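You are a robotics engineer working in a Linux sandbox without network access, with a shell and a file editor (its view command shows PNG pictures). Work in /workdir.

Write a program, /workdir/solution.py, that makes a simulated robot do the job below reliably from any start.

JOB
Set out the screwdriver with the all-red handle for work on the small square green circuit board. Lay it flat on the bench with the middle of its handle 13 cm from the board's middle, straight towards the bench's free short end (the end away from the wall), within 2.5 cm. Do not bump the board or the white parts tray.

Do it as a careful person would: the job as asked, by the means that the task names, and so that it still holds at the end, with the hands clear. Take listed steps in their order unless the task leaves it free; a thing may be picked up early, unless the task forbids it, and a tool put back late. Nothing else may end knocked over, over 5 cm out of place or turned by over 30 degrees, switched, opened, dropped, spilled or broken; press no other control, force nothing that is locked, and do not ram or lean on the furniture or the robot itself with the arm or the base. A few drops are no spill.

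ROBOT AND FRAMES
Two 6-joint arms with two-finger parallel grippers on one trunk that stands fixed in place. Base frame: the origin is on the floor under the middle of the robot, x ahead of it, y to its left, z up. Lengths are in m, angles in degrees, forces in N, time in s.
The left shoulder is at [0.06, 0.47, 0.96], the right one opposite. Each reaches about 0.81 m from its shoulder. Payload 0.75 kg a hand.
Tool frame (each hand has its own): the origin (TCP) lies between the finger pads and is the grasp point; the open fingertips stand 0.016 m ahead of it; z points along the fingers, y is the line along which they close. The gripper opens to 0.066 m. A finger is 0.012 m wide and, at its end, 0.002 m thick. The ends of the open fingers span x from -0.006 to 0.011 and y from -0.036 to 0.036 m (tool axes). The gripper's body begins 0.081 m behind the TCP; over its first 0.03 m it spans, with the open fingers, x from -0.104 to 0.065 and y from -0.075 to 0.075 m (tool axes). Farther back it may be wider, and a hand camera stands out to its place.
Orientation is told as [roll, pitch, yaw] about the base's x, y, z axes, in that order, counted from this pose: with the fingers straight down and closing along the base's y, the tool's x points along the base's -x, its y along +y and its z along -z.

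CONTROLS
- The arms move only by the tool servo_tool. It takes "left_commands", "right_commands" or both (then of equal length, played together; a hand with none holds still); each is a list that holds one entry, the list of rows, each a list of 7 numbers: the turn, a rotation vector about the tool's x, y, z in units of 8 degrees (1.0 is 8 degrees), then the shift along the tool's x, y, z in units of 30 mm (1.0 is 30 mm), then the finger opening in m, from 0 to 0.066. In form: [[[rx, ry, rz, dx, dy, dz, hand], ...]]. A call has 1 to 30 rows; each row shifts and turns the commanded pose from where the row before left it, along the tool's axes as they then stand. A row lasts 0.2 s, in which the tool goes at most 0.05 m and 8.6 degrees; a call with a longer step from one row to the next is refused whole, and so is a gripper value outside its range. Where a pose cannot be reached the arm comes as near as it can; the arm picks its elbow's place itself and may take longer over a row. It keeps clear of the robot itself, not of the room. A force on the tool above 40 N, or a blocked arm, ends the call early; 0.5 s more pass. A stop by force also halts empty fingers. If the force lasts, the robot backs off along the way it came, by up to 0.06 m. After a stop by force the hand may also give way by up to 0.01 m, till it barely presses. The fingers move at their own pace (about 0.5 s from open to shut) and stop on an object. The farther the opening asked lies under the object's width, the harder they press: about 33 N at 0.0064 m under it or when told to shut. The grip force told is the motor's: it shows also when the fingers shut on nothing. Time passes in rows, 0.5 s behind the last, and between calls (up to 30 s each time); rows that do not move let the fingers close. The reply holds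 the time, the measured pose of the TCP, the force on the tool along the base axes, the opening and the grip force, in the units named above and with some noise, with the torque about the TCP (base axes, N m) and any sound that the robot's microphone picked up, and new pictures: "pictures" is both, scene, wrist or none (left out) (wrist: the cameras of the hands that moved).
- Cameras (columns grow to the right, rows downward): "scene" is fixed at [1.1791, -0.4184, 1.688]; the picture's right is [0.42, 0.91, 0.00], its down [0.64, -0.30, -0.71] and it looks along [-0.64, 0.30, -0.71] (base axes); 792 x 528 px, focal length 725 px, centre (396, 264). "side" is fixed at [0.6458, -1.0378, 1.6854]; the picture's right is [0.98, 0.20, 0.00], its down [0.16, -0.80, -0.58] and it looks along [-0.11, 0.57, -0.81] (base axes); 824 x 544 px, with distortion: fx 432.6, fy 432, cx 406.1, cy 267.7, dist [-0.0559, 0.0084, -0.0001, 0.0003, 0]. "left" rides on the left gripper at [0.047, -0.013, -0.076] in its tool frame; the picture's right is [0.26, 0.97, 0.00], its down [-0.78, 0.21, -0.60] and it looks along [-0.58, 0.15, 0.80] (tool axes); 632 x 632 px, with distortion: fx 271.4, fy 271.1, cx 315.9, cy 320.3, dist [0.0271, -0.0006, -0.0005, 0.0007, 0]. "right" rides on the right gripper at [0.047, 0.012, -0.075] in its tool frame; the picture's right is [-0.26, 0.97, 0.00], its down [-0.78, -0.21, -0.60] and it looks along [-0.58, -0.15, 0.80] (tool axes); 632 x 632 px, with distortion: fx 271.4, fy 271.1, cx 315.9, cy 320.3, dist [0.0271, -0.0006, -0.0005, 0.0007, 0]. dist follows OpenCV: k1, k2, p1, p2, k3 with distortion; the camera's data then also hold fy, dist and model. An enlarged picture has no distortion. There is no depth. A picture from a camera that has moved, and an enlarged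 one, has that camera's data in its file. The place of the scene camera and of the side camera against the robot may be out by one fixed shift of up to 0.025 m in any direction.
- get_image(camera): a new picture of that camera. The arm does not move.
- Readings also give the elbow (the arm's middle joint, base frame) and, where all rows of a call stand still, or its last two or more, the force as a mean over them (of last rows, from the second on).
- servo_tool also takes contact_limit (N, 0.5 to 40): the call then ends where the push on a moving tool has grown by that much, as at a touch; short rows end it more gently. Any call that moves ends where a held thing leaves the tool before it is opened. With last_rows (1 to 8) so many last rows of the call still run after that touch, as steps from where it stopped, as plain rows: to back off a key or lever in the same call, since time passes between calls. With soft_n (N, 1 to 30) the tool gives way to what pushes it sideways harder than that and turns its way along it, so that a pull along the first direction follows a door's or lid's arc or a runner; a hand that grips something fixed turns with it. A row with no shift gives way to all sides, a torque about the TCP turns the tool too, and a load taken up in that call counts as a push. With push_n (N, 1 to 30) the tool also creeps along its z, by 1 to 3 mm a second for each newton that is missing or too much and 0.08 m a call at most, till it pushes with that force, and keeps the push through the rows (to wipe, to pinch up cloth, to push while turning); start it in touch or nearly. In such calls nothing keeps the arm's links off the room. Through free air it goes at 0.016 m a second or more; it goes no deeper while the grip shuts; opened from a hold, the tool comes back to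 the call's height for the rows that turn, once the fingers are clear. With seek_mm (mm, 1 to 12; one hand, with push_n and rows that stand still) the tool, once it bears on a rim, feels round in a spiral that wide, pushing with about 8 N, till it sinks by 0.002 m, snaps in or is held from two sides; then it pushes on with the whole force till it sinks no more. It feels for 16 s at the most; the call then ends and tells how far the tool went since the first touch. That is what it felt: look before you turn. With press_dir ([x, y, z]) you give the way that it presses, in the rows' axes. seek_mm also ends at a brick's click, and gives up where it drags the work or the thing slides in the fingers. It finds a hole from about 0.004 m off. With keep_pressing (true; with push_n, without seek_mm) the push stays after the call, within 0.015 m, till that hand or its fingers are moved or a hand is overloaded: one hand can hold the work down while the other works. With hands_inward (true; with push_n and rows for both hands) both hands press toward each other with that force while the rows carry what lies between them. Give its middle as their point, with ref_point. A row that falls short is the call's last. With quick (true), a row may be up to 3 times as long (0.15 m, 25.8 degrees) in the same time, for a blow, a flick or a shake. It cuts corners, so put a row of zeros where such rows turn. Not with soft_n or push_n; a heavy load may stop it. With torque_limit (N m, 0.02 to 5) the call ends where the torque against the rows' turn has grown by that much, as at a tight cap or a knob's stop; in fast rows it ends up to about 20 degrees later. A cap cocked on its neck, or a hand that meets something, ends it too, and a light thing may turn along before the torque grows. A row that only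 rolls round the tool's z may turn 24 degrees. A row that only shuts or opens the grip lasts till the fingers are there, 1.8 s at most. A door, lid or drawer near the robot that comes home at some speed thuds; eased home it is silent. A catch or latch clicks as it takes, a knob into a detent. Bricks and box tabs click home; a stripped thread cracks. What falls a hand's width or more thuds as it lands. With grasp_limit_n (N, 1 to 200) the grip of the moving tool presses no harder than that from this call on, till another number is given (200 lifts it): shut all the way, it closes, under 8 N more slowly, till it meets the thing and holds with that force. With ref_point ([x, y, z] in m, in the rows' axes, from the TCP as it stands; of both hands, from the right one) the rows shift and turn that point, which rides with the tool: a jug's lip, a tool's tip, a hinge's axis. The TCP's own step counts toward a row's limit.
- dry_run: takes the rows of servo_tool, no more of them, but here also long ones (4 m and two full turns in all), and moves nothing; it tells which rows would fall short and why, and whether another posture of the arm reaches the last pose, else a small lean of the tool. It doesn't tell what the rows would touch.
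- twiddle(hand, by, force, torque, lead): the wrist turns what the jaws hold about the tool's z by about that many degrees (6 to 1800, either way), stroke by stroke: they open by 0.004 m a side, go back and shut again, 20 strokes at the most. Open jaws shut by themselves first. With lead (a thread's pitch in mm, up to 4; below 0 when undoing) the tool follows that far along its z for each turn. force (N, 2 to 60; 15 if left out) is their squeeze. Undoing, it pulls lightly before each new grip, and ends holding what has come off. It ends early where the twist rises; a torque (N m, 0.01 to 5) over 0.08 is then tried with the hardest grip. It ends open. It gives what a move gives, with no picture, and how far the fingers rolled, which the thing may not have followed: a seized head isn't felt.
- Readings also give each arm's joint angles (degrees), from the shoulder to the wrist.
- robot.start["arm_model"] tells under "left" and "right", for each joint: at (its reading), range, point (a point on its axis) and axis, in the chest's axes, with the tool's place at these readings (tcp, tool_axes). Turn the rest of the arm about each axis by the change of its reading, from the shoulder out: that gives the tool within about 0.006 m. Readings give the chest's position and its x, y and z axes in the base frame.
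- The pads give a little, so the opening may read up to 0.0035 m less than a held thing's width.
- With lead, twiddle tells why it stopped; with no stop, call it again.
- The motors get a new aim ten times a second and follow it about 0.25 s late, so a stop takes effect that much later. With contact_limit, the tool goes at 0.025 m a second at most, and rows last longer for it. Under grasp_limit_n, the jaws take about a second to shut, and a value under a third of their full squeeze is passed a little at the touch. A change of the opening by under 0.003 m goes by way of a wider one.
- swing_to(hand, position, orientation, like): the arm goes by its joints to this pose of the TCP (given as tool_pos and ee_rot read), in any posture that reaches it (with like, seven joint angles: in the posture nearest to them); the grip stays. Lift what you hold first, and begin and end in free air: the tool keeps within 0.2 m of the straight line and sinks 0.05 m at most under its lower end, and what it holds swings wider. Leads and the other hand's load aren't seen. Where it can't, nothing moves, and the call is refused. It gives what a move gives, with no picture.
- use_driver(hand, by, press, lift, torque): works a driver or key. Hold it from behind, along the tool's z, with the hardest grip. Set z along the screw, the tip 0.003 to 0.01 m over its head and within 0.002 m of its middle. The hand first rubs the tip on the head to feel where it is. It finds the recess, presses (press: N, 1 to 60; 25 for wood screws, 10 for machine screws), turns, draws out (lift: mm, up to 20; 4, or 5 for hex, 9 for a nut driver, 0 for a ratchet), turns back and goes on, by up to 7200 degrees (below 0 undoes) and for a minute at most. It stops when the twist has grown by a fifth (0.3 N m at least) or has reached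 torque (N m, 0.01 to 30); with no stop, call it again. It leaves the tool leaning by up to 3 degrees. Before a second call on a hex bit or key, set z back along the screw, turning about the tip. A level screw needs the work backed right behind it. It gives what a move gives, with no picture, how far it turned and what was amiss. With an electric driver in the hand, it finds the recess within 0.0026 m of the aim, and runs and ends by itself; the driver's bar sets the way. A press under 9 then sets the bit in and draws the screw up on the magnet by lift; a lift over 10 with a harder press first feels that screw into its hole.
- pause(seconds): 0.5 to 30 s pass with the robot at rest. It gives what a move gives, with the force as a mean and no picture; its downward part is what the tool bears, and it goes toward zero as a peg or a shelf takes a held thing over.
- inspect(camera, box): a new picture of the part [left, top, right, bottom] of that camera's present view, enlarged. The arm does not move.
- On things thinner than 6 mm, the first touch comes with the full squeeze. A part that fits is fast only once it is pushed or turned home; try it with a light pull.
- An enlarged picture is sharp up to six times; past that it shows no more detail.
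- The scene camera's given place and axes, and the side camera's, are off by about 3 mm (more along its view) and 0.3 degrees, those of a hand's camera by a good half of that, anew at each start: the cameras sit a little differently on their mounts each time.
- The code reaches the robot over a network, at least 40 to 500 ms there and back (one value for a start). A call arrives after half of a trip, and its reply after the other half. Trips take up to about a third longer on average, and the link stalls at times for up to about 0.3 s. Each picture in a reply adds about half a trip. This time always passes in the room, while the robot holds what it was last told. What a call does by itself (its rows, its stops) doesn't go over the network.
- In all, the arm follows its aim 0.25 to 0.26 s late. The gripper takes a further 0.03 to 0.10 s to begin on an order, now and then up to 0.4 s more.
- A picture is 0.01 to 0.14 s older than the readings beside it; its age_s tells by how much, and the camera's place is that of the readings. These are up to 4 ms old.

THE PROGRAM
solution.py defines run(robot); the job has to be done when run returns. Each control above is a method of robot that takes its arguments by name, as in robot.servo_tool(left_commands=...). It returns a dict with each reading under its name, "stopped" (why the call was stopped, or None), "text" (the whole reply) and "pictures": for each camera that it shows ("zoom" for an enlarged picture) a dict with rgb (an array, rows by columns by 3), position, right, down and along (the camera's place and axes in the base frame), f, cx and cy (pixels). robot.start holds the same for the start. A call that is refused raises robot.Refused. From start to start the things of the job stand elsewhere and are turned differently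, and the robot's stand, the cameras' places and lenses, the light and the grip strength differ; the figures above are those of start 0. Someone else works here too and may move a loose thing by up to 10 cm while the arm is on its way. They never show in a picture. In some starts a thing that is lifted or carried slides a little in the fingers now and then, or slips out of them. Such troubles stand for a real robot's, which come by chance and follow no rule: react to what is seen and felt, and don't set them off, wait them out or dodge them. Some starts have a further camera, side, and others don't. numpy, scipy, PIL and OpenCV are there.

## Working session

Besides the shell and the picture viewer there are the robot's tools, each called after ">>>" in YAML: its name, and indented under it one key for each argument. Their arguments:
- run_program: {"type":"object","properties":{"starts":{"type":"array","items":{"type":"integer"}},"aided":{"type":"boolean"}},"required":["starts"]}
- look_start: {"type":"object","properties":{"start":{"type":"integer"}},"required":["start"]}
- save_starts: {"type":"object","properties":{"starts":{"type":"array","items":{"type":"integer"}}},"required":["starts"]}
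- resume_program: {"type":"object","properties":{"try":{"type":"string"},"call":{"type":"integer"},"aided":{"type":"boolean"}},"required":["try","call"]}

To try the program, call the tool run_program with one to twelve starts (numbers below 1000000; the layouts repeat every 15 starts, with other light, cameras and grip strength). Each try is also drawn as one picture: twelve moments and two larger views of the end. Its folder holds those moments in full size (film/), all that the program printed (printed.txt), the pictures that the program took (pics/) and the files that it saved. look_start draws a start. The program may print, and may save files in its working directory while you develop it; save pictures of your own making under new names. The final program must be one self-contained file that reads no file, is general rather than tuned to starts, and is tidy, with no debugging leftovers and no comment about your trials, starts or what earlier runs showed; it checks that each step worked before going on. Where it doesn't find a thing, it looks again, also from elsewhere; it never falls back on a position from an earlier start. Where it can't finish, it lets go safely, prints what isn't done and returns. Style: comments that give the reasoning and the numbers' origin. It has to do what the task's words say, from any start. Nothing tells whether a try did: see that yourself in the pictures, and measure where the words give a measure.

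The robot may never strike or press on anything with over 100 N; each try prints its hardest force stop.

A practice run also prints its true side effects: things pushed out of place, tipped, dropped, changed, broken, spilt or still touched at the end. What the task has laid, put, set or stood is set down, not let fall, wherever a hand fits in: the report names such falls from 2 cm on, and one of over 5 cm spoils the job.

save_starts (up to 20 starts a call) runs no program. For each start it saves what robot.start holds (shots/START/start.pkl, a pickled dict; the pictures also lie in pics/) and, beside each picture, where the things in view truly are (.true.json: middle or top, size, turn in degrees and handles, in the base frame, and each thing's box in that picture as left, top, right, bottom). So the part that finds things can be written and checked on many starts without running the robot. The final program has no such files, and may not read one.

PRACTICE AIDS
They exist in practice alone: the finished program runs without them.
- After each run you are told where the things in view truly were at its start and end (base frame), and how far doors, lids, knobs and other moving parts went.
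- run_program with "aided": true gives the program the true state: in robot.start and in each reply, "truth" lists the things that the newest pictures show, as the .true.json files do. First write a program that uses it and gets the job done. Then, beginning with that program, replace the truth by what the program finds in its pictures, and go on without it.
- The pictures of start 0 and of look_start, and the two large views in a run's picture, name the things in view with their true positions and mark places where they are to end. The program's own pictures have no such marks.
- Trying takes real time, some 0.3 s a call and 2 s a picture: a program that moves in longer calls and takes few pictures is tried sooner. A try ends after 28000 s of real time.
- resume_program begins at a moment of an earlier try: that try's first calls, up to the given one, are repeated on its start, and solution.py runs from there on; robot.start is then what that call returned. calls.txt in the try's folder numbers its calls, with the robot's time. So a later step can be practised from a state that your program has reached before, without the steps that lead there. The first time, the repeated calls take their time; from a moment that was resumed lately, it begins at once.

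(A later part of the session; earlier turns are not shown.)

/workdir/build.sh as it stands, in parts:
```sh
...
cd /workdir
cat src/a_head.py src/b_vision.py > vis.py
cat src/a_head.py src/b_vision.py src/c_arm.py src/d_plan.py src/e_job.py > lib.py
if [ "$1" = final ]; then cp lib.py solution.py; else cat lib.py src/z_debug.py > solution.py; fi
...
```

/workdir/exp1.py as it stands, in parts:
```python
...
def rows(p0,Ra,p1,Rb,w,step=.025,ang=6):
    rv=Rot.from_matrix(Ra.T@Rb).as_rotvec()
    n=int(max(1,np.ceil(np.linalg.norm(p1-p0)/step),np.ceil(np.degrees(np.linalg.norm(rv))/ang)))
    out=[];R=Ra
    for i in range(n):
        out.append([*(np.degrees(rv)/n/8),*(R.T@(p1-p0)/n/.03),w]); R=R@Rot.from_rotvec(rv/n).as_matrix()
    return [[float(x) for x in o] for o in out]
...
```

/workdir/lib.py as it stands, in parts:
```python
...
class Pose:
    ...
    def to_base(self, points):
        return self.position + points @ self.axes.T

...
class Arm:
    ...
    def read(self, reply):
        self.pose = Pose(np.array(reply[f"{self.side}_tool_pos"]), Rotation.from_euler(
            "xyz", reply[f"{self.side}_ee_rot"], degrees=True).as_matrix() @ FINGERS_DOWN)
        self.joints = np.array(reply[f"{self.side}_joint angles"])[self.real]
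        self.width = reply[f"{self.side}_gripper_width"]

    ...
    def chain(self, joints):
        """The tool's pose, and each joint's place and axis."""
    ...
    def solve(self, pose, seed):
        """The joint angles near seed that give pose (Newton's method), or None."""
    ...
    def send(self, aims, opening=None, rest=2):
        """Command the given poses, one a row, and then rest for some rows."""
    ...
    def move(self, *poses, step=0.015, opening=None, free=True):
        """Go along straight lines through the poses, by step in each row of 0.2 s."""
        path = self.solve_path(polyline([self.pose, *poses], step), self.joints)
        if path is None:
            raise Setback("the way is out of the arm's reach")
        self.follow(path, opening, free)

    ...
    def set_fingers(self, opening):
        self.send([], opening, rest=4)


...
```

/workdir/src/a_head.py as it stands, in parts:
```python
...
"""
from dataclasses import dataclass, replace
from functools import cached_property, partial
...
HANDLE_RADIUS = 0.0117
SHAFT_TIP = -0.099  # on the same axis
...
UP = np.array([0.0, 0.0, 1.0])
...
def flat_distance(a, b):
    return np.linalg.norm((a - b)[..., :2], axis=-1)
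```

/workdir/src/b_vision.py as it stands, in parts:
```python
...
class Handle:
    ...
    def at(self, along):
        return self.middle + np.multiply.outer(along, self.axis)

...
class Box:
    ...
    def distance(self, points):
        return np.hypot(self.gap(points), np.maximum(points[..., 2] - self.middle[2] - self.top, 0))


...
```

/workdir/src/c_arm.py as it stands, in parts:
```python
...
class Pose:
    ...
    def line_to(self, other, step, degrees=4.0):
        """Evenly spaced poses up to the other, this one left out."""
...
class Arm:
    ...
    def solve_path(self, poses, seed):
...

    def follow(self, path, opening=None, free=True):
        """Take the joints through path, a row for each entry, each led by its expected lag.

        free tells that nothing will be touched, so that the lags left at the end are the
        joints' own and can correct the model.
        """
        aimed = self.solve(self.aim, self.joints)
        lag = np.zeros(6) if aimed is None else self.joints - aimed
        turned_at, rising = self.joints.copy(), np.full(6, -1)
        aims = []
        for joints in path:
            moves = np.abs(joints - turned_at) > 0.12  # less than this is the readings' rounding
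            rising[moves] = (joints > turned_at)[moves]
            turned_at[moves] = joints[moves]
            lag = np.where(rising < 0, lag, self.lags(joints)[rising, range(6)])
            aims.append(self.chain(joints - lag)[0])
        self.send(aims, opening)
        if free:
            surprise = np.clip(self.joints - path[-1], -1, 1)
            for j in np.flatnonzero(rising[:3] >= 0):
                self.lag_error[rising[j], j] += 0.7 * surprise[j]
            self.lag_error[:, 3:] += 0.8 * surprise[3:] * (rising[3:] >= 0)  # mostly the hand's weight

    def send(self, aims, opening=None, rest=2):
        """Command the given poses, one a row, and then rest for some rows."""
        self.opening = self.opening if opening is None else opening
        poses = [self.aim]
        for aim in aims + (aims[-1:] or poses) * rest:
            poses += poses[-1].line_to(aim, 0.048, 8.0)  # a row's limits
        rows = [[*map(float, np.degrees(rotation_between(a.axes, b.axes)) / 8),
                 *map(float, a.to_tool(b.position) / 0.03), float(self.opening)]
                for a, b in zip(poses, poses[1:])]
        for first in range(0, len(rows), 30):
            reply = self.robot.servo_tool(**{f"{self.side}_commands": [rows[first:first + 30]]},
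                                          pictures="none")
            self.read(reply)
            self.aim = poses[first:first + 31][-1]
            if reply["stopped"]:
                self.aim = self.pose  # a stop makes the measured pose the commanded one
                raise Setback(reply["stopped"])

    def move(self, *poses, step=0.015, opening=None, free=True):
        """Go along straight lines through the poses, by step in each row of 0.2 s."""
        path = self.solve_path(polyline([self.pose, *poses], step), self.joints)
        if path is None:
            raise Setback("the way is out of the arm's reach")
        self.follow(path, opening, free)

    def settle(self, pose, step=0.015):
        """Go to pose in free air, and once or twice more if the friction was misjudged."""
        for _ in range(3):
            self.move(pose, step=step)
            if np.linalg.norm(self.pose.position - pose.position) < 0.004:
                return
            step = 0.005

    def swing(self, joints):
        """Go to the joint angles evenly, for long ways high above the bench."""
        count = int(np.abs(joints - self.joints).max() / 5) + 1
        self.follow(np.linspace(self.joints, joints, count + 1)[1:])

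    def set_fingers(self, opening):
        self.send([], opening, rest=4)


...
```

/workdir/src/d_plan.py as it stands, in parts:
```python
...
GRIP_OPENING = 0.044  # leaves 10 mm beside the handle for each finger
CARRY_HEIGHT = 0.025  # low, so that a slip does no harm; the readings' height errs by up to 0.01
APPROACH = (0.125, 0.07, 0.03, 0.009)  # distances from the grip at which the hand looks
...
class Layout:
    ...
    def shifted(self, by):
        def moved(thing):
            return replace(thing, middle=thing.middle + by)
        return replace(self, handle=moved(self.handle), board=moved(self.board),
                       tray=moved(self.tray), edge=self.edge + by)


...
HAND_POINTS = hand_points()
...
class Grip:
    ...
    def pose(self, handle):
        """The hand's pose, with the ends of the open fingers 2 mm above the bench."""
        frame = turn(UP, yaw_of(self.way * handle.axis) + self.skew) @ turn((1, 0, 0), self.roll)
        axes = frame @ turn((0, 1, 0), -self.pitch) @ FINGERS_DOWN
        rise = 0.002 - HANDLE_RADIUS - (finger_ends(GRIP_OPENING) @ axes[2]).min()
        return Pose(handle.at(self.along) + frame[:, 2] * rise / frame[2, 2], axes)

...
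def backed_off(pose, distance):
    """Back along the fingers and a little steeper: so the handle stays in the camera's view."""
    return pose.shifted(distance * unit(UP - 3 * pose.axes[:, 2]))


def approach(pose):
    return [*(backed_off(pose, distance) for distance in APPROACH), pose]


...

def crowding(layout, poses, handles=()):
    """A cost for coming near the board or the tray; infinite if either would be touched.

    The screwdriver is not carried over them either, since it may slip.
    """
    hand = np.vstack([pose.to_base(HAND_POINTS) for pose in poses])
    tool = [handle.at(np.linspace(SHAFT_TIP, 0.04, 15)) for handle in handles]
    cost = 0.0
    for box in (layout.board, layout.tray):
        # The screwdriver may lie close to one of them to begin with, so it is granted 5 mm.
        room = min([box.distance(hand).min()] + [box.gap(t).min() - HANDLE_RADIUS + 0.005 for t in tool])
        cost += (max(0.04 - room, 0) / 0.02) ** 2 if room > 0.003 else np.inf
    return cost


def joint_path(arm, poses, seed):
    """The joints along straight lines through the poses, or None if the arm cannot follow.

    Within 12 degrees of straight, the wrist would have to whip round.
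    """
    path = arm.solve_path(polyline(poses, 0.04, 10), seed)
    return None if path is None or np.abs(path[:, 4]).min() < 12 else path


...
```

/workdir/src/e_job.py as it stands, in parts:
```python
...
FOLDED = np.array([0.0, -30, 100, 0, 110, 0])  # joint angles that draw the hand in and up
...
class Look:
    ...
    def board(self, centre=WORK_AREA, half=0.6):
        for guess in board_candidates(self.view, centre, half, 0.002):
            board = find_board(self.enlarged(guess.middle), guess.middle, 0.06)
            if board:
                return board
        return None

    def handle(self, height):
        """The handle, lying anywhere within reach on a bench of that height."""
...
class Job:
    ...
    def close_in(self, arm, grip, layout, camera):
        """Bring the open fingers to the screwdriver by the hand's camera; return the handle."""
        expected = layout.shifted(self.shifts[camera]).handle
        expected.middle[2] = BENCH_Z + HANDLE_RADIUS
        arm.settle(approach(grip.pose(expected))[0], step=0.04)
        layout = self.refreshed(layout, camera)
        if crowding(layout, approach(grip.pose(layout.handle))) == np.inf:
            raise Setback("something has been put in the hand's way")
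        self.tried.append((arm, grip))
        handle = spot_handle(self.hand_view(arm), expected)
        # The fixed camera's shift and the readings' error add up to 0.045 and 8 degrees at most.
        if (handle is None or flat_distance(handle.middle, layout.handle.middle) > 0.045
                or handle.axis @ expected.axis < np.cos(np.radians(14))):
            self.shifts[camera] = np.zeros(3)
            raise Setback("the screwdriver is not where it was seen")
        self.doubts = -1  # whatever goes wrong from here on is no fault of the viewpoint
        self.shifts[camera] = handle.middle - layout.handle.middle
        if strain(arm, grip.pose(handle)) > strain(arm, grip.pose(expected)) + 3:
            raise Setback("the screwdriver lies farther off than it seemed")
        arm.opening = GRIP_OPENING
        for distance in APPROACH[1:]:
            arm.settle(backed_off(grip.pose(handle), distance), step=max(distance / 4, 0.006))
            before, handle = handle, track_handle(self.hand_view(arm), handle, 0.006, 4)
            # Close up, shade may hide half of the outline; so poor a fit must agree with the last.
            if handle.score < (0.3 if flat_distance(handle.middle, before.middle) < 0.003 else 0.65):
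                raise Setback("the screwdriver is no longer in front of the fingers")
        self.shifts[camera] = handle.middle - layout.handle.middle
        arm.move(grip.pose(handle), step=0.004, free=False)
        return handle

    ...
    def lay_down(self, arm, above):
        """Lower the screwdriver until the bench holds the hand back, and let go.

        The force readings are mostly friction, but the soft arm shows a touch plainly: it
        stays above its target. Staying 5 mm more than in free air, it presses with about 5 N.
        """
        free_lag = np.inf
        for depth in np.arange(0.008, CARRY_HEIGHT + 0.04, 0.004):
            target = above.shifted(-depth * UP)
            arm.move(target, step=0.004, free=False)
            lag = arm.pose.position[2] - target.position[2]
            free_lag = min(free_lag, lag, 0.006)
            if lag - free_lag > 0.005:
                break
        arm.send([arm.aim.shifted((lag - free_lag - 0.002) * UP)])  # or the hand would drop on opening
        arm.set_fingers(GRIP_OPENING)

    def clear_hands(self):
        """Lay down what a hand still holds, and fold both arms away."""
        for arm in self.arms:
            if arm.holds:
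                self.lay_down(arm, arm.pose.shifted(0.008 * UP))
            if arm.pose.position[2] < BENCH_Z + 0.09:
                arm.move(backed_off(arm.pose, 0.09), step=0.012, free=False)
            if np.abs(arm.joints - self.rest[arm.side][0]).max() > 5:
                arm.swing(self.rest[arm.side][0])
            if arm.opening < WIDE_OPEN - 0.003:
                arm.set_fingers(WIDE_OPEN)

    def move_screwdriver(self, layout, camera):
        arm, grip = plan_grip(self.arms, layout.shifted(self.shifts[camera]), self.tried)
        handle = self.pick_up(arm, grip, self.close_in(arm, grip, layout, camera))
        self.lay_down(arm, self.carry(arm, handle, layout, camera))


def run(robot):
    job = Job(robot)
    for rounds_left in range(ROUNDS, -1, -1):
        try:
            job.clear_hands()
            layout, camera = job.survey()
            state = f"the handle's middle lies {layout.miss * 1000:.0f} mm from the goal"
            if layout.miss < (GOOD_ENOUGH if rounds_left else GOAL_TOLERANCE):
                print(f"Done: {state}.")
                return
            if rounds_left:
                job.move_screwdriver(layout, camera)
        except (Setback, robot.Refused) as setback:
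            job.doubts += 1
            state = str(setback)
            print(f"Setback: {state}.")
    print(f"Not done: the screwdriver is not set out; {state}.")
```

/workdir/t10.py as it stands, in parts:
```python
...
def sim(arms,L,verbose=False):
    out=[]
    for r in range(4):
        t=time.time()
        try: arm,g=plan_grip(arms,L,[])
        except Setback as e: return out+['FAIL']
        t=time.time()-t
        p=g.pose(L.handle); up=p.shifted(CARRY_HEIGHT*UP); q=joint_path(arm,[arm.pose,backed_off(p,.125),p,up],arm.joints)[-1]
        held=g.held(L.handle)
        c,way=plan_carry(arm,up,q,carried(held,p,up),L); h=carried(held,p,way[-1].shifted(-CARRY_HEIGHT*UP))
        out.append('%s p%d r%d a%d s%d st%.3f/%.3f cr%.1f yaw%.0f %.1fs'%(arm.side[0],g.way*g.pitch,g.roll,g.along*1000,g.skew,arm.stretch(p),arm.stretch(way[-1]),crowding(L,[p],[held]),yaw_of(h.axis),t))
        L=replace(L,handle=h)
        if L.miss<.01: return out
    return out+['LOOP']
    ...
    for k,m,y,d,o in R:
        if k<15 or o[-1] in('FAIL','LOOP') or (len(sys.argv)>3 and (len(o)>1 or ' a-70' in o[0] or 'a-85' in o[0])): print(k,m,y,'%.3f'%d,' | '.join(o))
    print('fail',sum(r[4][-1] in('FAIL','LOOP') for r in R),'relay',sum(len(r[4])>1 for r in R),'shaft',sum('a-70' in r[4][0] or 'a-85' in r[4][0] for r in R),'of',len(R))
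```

>>> run_program:
  starts: [149,151,153,156]
  aided: true

```text
start 149: the program ran to its end; ended at 108 s after 57 calls; force stops 0; side effects: none; picture: runs/015_start149/film.png
truly, at the start (base frame, m): red screwdriver middle [0.536, 0.018, 0.792], turned -180.0 degrees; bare bench edge top [0.425, -0.33, 0.78], turned 90.0 degrees; power board middle [0.391, -0.18, 0.784], turned 90.0 degrees; white parts tray middle [0.7, 0.002, 0.797], turned -74.0 degrees; orange left-turning propeller middle [0.626, -0.15, 0.783], turned -171.0 degrees; orange right-turning propeller middle [0.611, -0.292, 0.783], turned -134.0 degrees
truly, at the end (base frame, m): red screwdriver middle [0.369, -0.038, 0.792], turned 150.0 degrees; bare bench edge top [0.425, -0.33, 0.78], turned 90.0 degrees; power board middle [0.391, -0.18, 0.784], turned 90.0 degrees; white parts tray middle [0.7, 0.002, 0.797], turned -74.0 degrees
truly, parts that move: beeper switch turns from -16 (shut) to 16 (open) degrees: -16 at the start, -16 to -16 on the way, -16 at the end; transmitter model wheel turns from 0 (shut) to 360 (open) degrees: -0 at the start, -0 to -0 on the way, -0 at the end; pitch stick turns from 0 (shut) to 24 (open) degrees: -0.1 at the start, -0.1 to -0.1 on the way, -0.1 at the end; roll stick turns from 0 (shut) to 22 (open) degrees: -0 at the start, -0 to -0 on the way, -0 at the end; transmitter select key slides from 0 (shut) to 1 (open) mm: -0 at the start, -0 to -0 on the way, -0 at the end
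mode stop
Setback: stopped in row 1 (left hand): the force on the tool changed by as much as was asked; the commanded po
Setback: stopped in row 1 (left hand): the force on the tool changed by as much as was asked; the commanded po
Done: the handle's middle lies 5 mm from the goal.

start 151: the program ran to its end; ended at 227 s after 113 calls; force stops 0; side effects: none; picture: runs/015_start151/film.png
truly, at the start (base frame, m): red screwdriver middle [0.643, -0.146, 0.792], turned -180.0 degrees; bare bench edge top [0.425, -0.43, 0.78], turned 90.0 degrees; power board middle [0.385, -0.178, 0.784], turned 90.0 degrees; white parts tray middle [0.715, -0.082, 0.797], turned -81.0 degrees; orange left-turning propeller middle [0.626, -0.25, 0.783], turned -171.0 degrees; orange right-turning propeller middle [0.611, -0.392, 0.783], turned -134.0 degrees; capacitor middle [0.621, -0.501, 0.79], turned -170.0 degrees; green left-turning propeller middle [0.715, -0.342, 0.783], turned 152.0 degrees; spare battery connector middle [0.663, -0.503, 0.784], turned 131.0 degrees; beeper switch middle [0.818, -0.214, 0.854], turned to -16.0 degrees (shut -16.0, open 16.0)
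truly, at the end (base frame, m): red screwdriver middle [0.414, -0.075, 0.792], turned -52.0 degrees; bare bench edge top [0.425, -0.43, 0.78], turned 90.0 degrees; power board middle [0.385, -0.178, 0.784], turned 90.0 degrees; white parts tray middle [0.715, -0.082, 0.797], turned -81.0 degrees
truly, parts that move: beeper switch turns from -16 (shut) to 16 (open) degrees: -16 at the start, -16 to -16 on the way, -16 at the end; transmitter model wheel turns from 0 (shut) to 360 (open) degrees: -0 at the start, -0 to -0 on the way, -0 at the end; pitch stick turns from 0 (shut) to 24 (open) degrees: -0.1 at the start, -0.1 to -0.1 on the way, -0.1 at the end; roll stick turns from 0 (shut) to 22 (open) degrees: -0 at the start, -0 to -0 on the way, -0 at the end; transmitter select key slides from 0 (shut) to 1 (open) mm: -0 at the start, -0 to -0 on the way, -0 at the end; arm switch turns from -16 (shut) to 16 (open) degrees: -16 at the start, -16 to -16 on the way, -16 at the end; transmitter back key slides from 0 (shut) to 1 (open) mm: -0 at the start, -0 to -0 on the way, -0 at the end; transmitter cal key slides from 0 (shut) to 1 (open) mm: -0 at the start, -0 to -0 on the way, -0 at the end
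mode stop
Setback: the screwdriver is no longer in front of the fingers.
Setback: stopped in row 1 (right hand): the force on the tool changed by as much as was asked; the commanded p
Setback: stopped in row 2 (right hand): the force on the tool changed by as much as was asked; the commanded p
Done: the handle's middle lies 11 mm from the goal.

start 153: the program ran to its end; ended at 275 s after 126 calls; force stops 0; side effects: none; picture: runs/015_start153/film.png
truly, at the start (base frame, m): red screwdriver middle [0.585, 0.114, 0.792], turned -180.0 degrees; bare bench edge top [0.425, -0.28, 0.78], turned 90.0 degrees; power board middle [0.375, -0.145, 0.784], turned 90.0 degrees; white parts tray middle [0.707, 0.017, 0.797], turned 70.0 degrees; orange left-turning propeller middle [0.626, -0.1, 0.783], turned -171.0 degrees; orange right-turning propeller middle [0.611, -0.242, 0.783], turned -134.0 degrees; capacitor middle [0.621, -0.351, 0.79], turned -170.0 degrees
truly, at the end (base frame, m): red screwdriver middle [0.351, 0.006, 0.792], turned 148.0 degrees; bare bench edge top [0.425, -0.28, 0.78], turned 90.0 degrees; power board middle [0.375, -0.145, 0.784], turned 90.0 degrees; white parts tray middle [0.707, 0.017, 0.797], turned 70.0 degrees
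truly, parts that move: beeper switch turns from -16 (shut) to 16 (open) degrees: -16 at the start, -16 to -16 on the way, -16 at the end; transmitter model wheel turns from 0 (shut) to 360 (open) degrees: -0 at the start, -0 to -0 on the way, -0 at the end; pitch stick turns from 0 (shut) to 24 (open) degrees: -0.1 at the start, -0.1 to -0.1 on the way, -0.1 at the end; roll stick turns from 0 (shut) to 22 (open) degrees: -0 at the start, -0 to -0 on the way, -0 at the end; transmitter select key slides from 0 (shut) to 1 (open) mm: -0 at the start, -0 to -0 on the way, -0 at the end
mode stop
Setback: stopped in row 1 (left hand): the force on the tool changed by as much as was asked; the commanded po
Setback: the screwdriver is no longer in front of the fingers.
Setback: stopped in row 1 (left hand): the force on the tool changed by as much as was asked; the commanded po
Setback: stopped in row 1 (left hand): the force on the tool changed by as much as was asked; the commanded po
Setback: stopped in row 13 (left hand): the held thing left the tool; the commanded pose is now the measured o
Done: the handle's middle lies 6 mm from the goal.

start 156: the program ran to its end; ended at 76 s after 39 calls; force stops 0; side effects: none; picture: runs/015_start156/film.png
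truly, at the start (base frame, m): red screwdriver middle [0.554, 0.154, 0.792], turned -180.0 degrees; bare bench edge top [0.425, -0.28, 0.78], turned 90.0 degrees; power board middle [0.417, -0.216, 0.784], turned 90.0 degrees; white parts tray middle [0.728, 0.042, 0.797], turned -9.0 degrees; orange left-turning propeller middle [0.626, -0.1, 0.783], turned -171.0 degrees
truly, at the end (base frame, m): red screwdriver middle [0.398, -0.065, 0.792], turned 123.0 degrees; bare bench edge top [0.425, -0.28, 0.78], turned 90.0 degrees; power board middle [0.417, -0.216, 0.784], turned 90.0 degrees; white parts tray middle [0.728, 0.042, 0.797], turned -9.0 degrees
truly, parts that move: beeper switch turns from -16 (shut) to 16 (open) degrees: -16 at the start, -16 to -16 on the way, -16 at the end; transmitter model wheel turns from 0 (shut) to 360 (open) degrees: -0 at the start, -0 to -0 on the way, -0 at the end; arm switch turns from -16 (shut) to 16 (open) degrees: -16 at the start, -16 to -16 on the way, -16 at the end
mode stop
Setback: stopped in row 3 (left hand): the force on the tool changed by as much as was asked; the commanded po
Done: the handle's middle lies 5 mm from the goal.
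```

```bash
cd /workdir && grep -vE "board s" runs/015_start151/log.txt | cut -c1-125 | tail -n +8 | grep -vE "move err" ; echo;  grep -vE "board s|move err" runs/015_start153/log.txt | cut -c1-125 | tail -24
```

```text
     hand fit 0.32 [ 675.4 -148.2  791.6] yaw -0.2 tilt 1.3  true [ 729.5 -150.   792. ] -180.0 0
     hand fit 0.35 [ 672.9 -147.1  795. ] yaw -1.6 tilt 3.9  true [ 729.5 -150.   792. ] -180.0 0
     hand fit 0.37 [ 672.6 -144.   796.3] yaw -3.5 tilt 7.9  true [ 729.5 -150.   792. ] -180.0 0
Setback: the screwdriver is no longer in front of the fingers.
  56 handle scene 0.87 [ 724.1 -128.6  795.7] yaw 0.4 tilt -0.1 true [ 729.5 -150.   792. ] -180.0 0 (3.9s)
  56 survey miss 362.4 way 90.1 tray 1.00 [708.4 -62.5 783.5] (7.6s)
  56 plan_grip right Grip(way=1, pitch=35, roll=0, along=-0.085, skew=10) st 0.559 (2.6s)
     hand find 0.95 [ 734.2 -149.4  787.9] yaw 0.7 tilt 1.1  true [ 729.5 -150.   792. ] -180.0 0
     hand fit 0.93 [ 734.9 -149.3  788. ] yaw 0.6 tilt 1.6  true [ 729.5 -150.   792. ] -180.0 0
     hand fit 0.90 [ 734.7 -149.6  788.7] yaw 0.5 tilt 1.3  true [ 729.5 -150.   792. ] -180.0 0
     hand fit 0.86 [ 733.1 -149.8  789.8] yaw 0.5 tilt 0.3  true [ 729.5 -150.   792. ] -180.0 0
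     hand fit 0.23 [ 725.9 -144.8  816. ] yaw 7.3 tilt 0.6  true [ 729.1 -137.4  815. ] -171.0 1
   STOP servo_tool stopped in row 1 (right hand): the force on the tool changed by as much as was asked; the commanded pose n
Setback: stopped in row 1 (right hand): the force on the tool changed by as much as was asked; the commanded pose now lies on
   STOP servo_tool stopped in row 2 (right hand): the force on the tool changed by as much as was asked; the commanded pose n
Setback: stopped in row 2 (right hand): the force on the tool changed by as much as was asked; the commanded pose now lies on
 133 handle side 0.99 [ 727.  -124.2  794.3] yaw 8.9 tilt -0.2 true [ 733.1 -138.4  792. ] -171.0 0 (3.5s)
 133 survey miss 363.5 way 90.1 tray 1.00 [708.9 -66.9 782.3] (6.4s)
 133 plan_grip right Grip(way=1, pitch=35, roll=8, along=-0.085, skew=0) st 0.556 (1.3s)
     hand find 0.96 [ 739.6 -137.4  789.1] yaw 9.6 tilt -1.7  true [ 733.1 -138.4  792. ] -171.0 0
     hand fit 0.90 [ 741.2 -136.8  788.1] yaw 9.9 tilt -1.0  true [ 733.1 -138.4  792. ] -171.0 0
     hand fit 0.90 [ 741.8 -137.   789.3] yaw 9.9 tilt -1.1  true [ 733.1 -138.4  792. ] -171.0 0
     hand fit 0.89 [ 742.1 -137.1  789.6] yaw 9.9 tilt -1.4  true [ 733.1 -138.4  792. ] -171.0 0
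     hand fit 0.17 [ 731.9 -143.1  812. ] yaw 11.6 tilt -2.6  true [ 735.1 -139.4  816. ] -171.0 4
     hand fit 0.28 [400.2 -63.3 815.9] yaw 128.7 tilt -2.8  true [395.  -54.4 813. ] -50.0 5
 222 handle scene 0.97 [387.4 -27.8 795.4] yaw 128.0 tilt 0.2 true [395.8 -51.8 792. ] -52.0 0 (3.7s)
 222 survey miss 10.9 way 90.1 tray 1.00 [708.1 -60.1 783.5] (6.9s)
Done: the handle's middle lies 11 mm from the goal.

   STOP servo_tool stopped in row 1 (left hand): the force on the tool changed by as much as was asked; the commanded pose no
Setback: stopped in row 1 (left hand): the force on the tool changed by as much as was asked; the commanded pose now lies on 
 149 handle scene 1.00 [655.5 117.6 794.2] yaw -3.1 tilt -0.2 true [670.5 126.5 792. ] 177.0 0 (3.6s)
 149 survey miss 332.0 way 90.2 tray 1.00 [691.8   7.4 781.9] (7.1s)
 149 plan_grip left Grip(way=1, pitch=44, roll=-8, along=-0.012, skew=0) st 0.563 (2.3s)
     hand find 0.96 [674.2 121.7 792.7] yaw -1.7 tilt 0.3  true [670.5 126.5 792. ] 177.0 0
     hand fit 0.87 [673.7 122.8 792.5] yaw -1.7 tilt 0.4  true [670.5 126.5 792. ] 177.0 0
     hand fit 0.87 [673.1 123.7 793.1] yaw -1.6 tilt -0.0  true [670.5 126.5 792. ] 177.0 0
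     hand fit 0.86 [674.6 124.5 792.3] yaw -1.4 tilt 0.6  true [670.5 126.5 792. ] 177.0 0
     hand fit 0.80 [675.1 125.2 816.9] yaw -3.1 tilt 1.2  true [672.5 127.5 815. ] 177.0 1
   STOP servo_tool stopped in row 13 (left hand): the held thing left the tool; the commanded pose is now the measured one
Setback: stopped in row 13 (left hand): the held thing left the tool; the commanded pose is now the measured one.
 200 handle scene 1.00 [583.3  29.8 794.5] yaw -4.1 tilt -0.1 true [599.4  38.9 792. ] 176.0 120 (3.9s)
 200 survey miss 233.8 way 90.2 tray 1.00 [691.9   5.4 782.3] (7.1s)
 200 plan_grip left Grip(way=1, pitch=48, roll=-8, along=-0.004, skew=0) st 0.562 (3.8s)
     hand find 0.97 [602.1  34.  791.8] yaw -2.7 tilt 0.5  true [599.4  38.9 792. ] 176.0 120
     hand fit 0.92 [601.   35.5 792.5] yaw -2.7 tilt 0.0  true [599.4  38.9 792. ] 176.0 120
     hand fit 0.86 [600.4  36.2 793. ] yaw -2.5 tilt -1.0  true [599.4  38.9 792. ] 176.0 120
     hand fit 0.79 [601.   36.7 792.7] yaw -2.4 tilt -0.8  true [599.4  38.9 792. ] 176.0 120
     hand fit 0.87 [602.   39.7 816.9] yaw -2.1 tilt -0.3  true [599.4  40.9 815. ] 176.0 120
     hand fit 0.88 [372.6 -18.1 814.3] yaw -30.2 tilt 0.0  true [373.3 -13.2 813. ] 149.0 112
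 271 handle scene 0.90 [359.3 -19.6 794.2] yaw -31.7 tilt -0.3 true [376.   -9.6 792. ] 148.0 120 (4.2s)
 271 survey miss 6.3 way 90.2 tray 1.00 [691.8   6.7 782.1] (7.6s)
Done: the handle's middle lies 6 mm from the goal.
```

View /workdir/runs/015_start151/film.png

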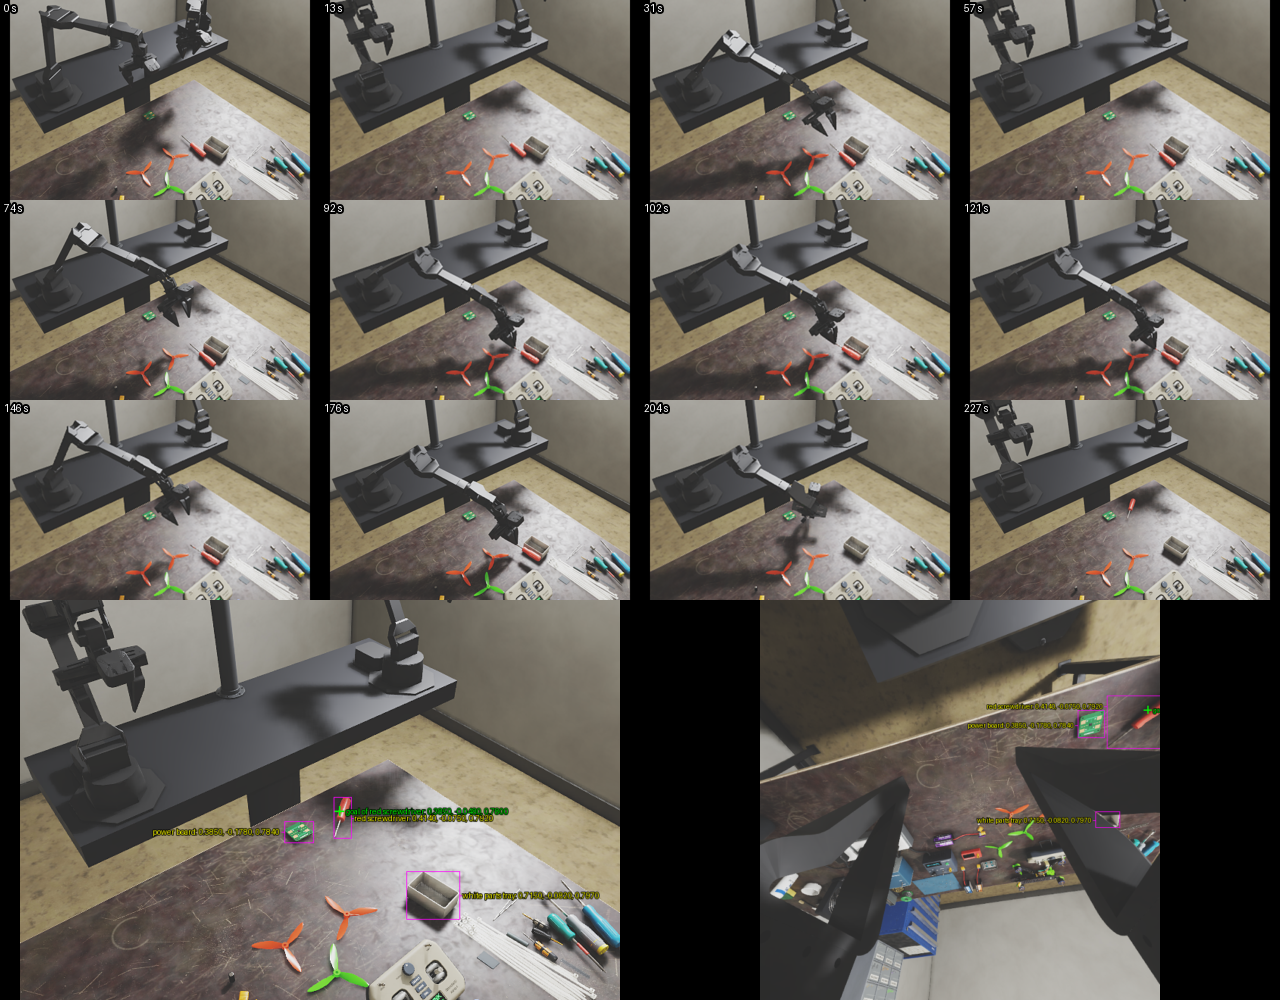

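```bash
cd /workdir && python3 - <<'EOF'
p='src/d_plan.py'; s=open(p).read()
a=s.index('def crowding'); b=s.index('def joint_path')
s=s[:a]+'''def crowding(layout, poses, handles=()):
    """A cost for coming near the board or the tray; infinite if either would be touched.

    It rises steeply under 15 mm, since places relative to each other err by up to 5 mm.
    The screwdriver is not carried over them either, since it may slip.
    """
    hand = np.vstack([pose.to_base(HAND_POINTS) for pose in poses])
    tool = [handle.at(np.linspace(SHAFT_TIP, 0.04, 15)) for handle in handles]
    cost = 0.0
    for box in (layout.board, layout.tray):
        # The screwdriver may lie close to one of them to begin with, so it is granted 5 mm.
        gap = min((box.gap(points).min() for points in tool), default=np.inf) - HANDLE_RADIUS + 0.005
        for room in (box.distance(hand).min(), gap):
            cost += (max(0.04 - room, 0) / 0.025) ** 2 + (max(0.015 - room, 0) / 0.004) ** 2
            cost += np.inf if room < 0.003 else 0
    return cost


'''+s[b:]
open(p,'w').write(s)

p='src/e_job.py'; s=open(p).read()
s=s.replace('''            # Close up, shade may hide half of the outline; so poor a fit must agree with the last.
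            if handle.score < (0.3 if flat_distance(handle.middle, before.middle) < 0.003 else 0.65):''',
'''            # At the closest, shade may hide half of the outline; so poor a fit must bring no news.
            shaded = distance == APPROACH[-1] and flat_distance(handle.middle, before.middle) < 0.003
            if handle.score < (0.4 if shaded else 0.6):''')
a=s.index('        free_lag = np.inf'); b=s.index('        arm.set_fingers(GRIP_OPENING)')
s=s[:a]+'''        free_lag, pressed = 0.006, 0.0
        for depth in np.arange(0.008, CARRY_HEIGHT + 0.04, 0.004):
            target = above.shifted(-depth * UP)
            if pressed > 0.005 or arm.solve(target, arm.joints) is None:
                break
            arm.move(target, step=0.004, free=False)
            lag = arm.pose.position[2] - target.position[2]
            free_lag = min(free_lag, lag)
            pressed = lag - free_lag
        arm.send([arm.aim.shifted((pressed - 0.002) * UP)])  # or the hand would drop on opening
'''+s[b:]
s=s.replace('''    def move_screwdriver(''','''    def let_go(self):
        """The last resort if even laying down was stopped; nothing is ever held high."""
        for arm in self.arms:
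            with suppress(Setback):
                if arm.holds:
                    arm.set_fingers(GRIP_OPENING)
        with suppress(Setback):
            self.clear_hands()

    def move_screwdriver(''')
s=s.replace('''    print(f"Not done:''','''    job.let_go()
    print(f"Not done:''')
open(p,'w').write(s)
p='src/a_head.py'; s=open(p).read()
s=s.replace("from dataclasses","from contextlib import suppress\nfrom dataclasses")
open(p,'w').write(s)

s=open('t10.py').read()
s=s.replace("        L=replace(L,handle=h)\n        if L.miss","""        P=np.vstack([x.to_base(HAND_POINTS) for x in approach(p)]); out[-1]+=' room %.0f'%(1000*min(L.tray.distance(P).min(),L.board.distance(P).min()))
        end=way[-1].shifted(-CARRY_HEIGHT*UP); q2=joint_path(arm,[up,*way,end,backed_off(end,.09)],q)
        for qq in (q2,joint_path(arm,[up,backed_off(p,.09)],q)):
            if qq is None: out[-1]+=' NORETREAT'; continue
            for by in (0,40,80,-30):
                Q=np.vstack([arm.chain(j)[0].to_base(HAND_POINTS) for j in np.linspace(qq[-1],FOLDED+np.eye(6)[0]*by,40)])
                if Q[:,2].min()<.78+.05: out[-1]+=' DIP%.0f'%(1000*(Q[:,2].min()-.78))
        L=replace(L,handle=h)
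        if L.miss""")
s=s.replace("if k<15 or o[-1]","if k<15 or 'DIP' in str(o) or 'NORET' in str(o) or o[-1]")
open('t10.py','w').write(s)
EOF
sed -i "s/^MODES = .*/MODES = []/" src/z_debug.py; ./build.sh; time OMP_NUM_THREADS=1 timeout 570 python3 t10.py 0 400
```

```text
0 [0.615 0.08 ] 0 0.679 l p40 r-8 a-4 s0 st0.560/0.527 cr0.0 yaw-30 0.7s room 93
1 [ 0.672 -0.146] 0 0.693 r p35 r0 a-70 s-10 st0.550/0.572 cr0.0 yaw-40 2.3s room 55
2 [0.667 0.11 ] 0 0.706 l p48 r-8 a-12 s0 st0.562/0.544 cr0.0 yaw-30 0.7s room 80
3 [0.614 0.114] 0 0.659 l p35 r0 a-4 s0 st0.563/0.462 cr0.0 yaw-50 2.2s room 58
4 [0.596 0.099] 0 0.652 l p35 r0 a-4 s0 st0.559/0.513 cr0.0 yaw0 0.8s room 69
5 [ 0.58  -0.032] 0 0.680 r p44 r8 a-4 s0 st0.562/0.329 cr0.2 yaw0 0.9s room 66
6 [0.584 0.154] 0 0.612 l p35 r0 a-4 s0 st0.514/0.550 cr0.0 yaw-40 0.7s room 120
7 [0.631 0.075] 0 0.695 l p48 r-8 a-4 s0 st0.563/0.532 cr0.0 yaw-40 0.7s room 106
8 [0.639 0.074] 0 0.702 l p48 r-8 a-12 s0 st0.563/0.519 cr0.0 yaw-0 0.7s room 107
9 [ 0.61  -0.039] 0 0.699 r p48 r8 a-12 s0 st0.567/0.526 cr0.2 yaw0 0.8s room 35
10 [0.668 0.111] 0 0.706 l p48 r-8 a-4 s0 st0.568/0.474 cr0.8 yaw-30 1.0s room 50
11 [ 0.583 -0.037] 0 0.679 r p44 r8 a-4 s0 st0.560/0.529 cr0.0 yaw0 0.9s room 42
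12 [0.675 0.157] 0 0.691 l p48 r0 a-4 s0 st0.560/0.444 cr0.0 yaw0 0.7s room 65
13 [0.612 0.055] 0 0.691 l p48 r-8 a-4 s0 st0.562/0.538 cr0.0 yaw-10 1.2s room 77
14 [0.566 0.018] 0 0.678 l p44 r-8 a-4 s0 st0.563/0.482 cr0.0 yaw-30 1.3s room 76
256 [ 0.758 -0.152] 30 0.767 r p44 r0 a-70 s-10 st0.559/0.580 cr0.0 yaw-40 6.5s room 38 NORETREAT
307 [0.594 0.003] 9 0.710 r p48 r8 a-12 s0 st0.571/0.374 cr0.0 yaw30 1.5s room 108 NORETREAT
fail 0 relay 1 shaft 86 of 400
real	3m45.558s
user	7m12.974s
sys	0m2.093s
```

```bash
cd /workdir && python3 - <<'EOF'
p='src/c_arm.py'; s=open(p).read()
s=s.replace('''    def swing(self, joints):''','''    def retreat(self, pose):
        """Go straight to pose or, at the edge of the arm's reach, as nearly so as it can."""
        poses = self.pose.line_to(pose, 0.012)
        path = self.solve_path(poses, self.joints)
        if path is None:
            self.send(poses)
        else:
            self.follow(path, free=False)

    def swing(self, joints):''')
s=s.replace("def follow(self, path, opening=None, free=True):","def follow(self, path, free=True):").replace("self.send(aims, opening)\n","self.send(aims)\n")
s=s.replace("def move(self, *poses, step=0.015, opening=None, free=True):","def move(self, *poses, step, free=True):").replace("self.follow(path, opening, free)","self.follow(path, free)")
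s=s.replace("def settle(self, pose, step=0.015):","def settle(self, pose, step):")
s=s.replace('''    def send(self, aims, opening=None, rest=2):
        """Command the given poses, one a row, and then rest for some rows."""
        self.opening = self.opening if opening is None else opening
''','''    def send(self, aims, rest=2):
        """Command the given poses, one a row, and then rest for some rows."""
''')
s=s.replace('''        self.send([], opening, rest=4)''','''        self.opening = opening
        self.send([], rest=4)''')
open(p,'w').write(s)
p='src/e_job.py'; s=open(p).read()
s=s.replace("arm.move(backed_off(arm.pose, 0.09), step=0.012, free=False)","arm.retreat(backed_off(arm.pose, 0.09))")
open(p,'w').write(s)
EOF
./build.sh; grep -n "opening" src/c_arm.py src/e_job.py | head -30
```

```text
src/c_arm.py:59:        self.opening = min(self.width, WIDE_OPEN)
src/c_arm.py:70:        return self.opening == 0 and self.width > 0.001  # shut on nothing, it reads under 0.0005
src/c_arm.py:153:                 *map(float, a.to_tool(b.position) / 0.03), float(self.opening)]
src/c_arm.py:193:    def set_fingers(self, opening):
src/c_arm.py:194:        self.opening = opening
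src/e_job.py:8:HANDLE_WIDTHS = (0.016, 0.03)  # what the opening may read with the handle between the fingers
src/e_job.py:193:        arm.opening = GRIP_OPENING
src/e_job.py:255:        arm.send([arm.aim.shifted((pressed - 0.002) * UP)])  # or the hand would drop on opening
src/e_job.py:267:            if arm.opening < WIDE_OPEN - 0.003:
```

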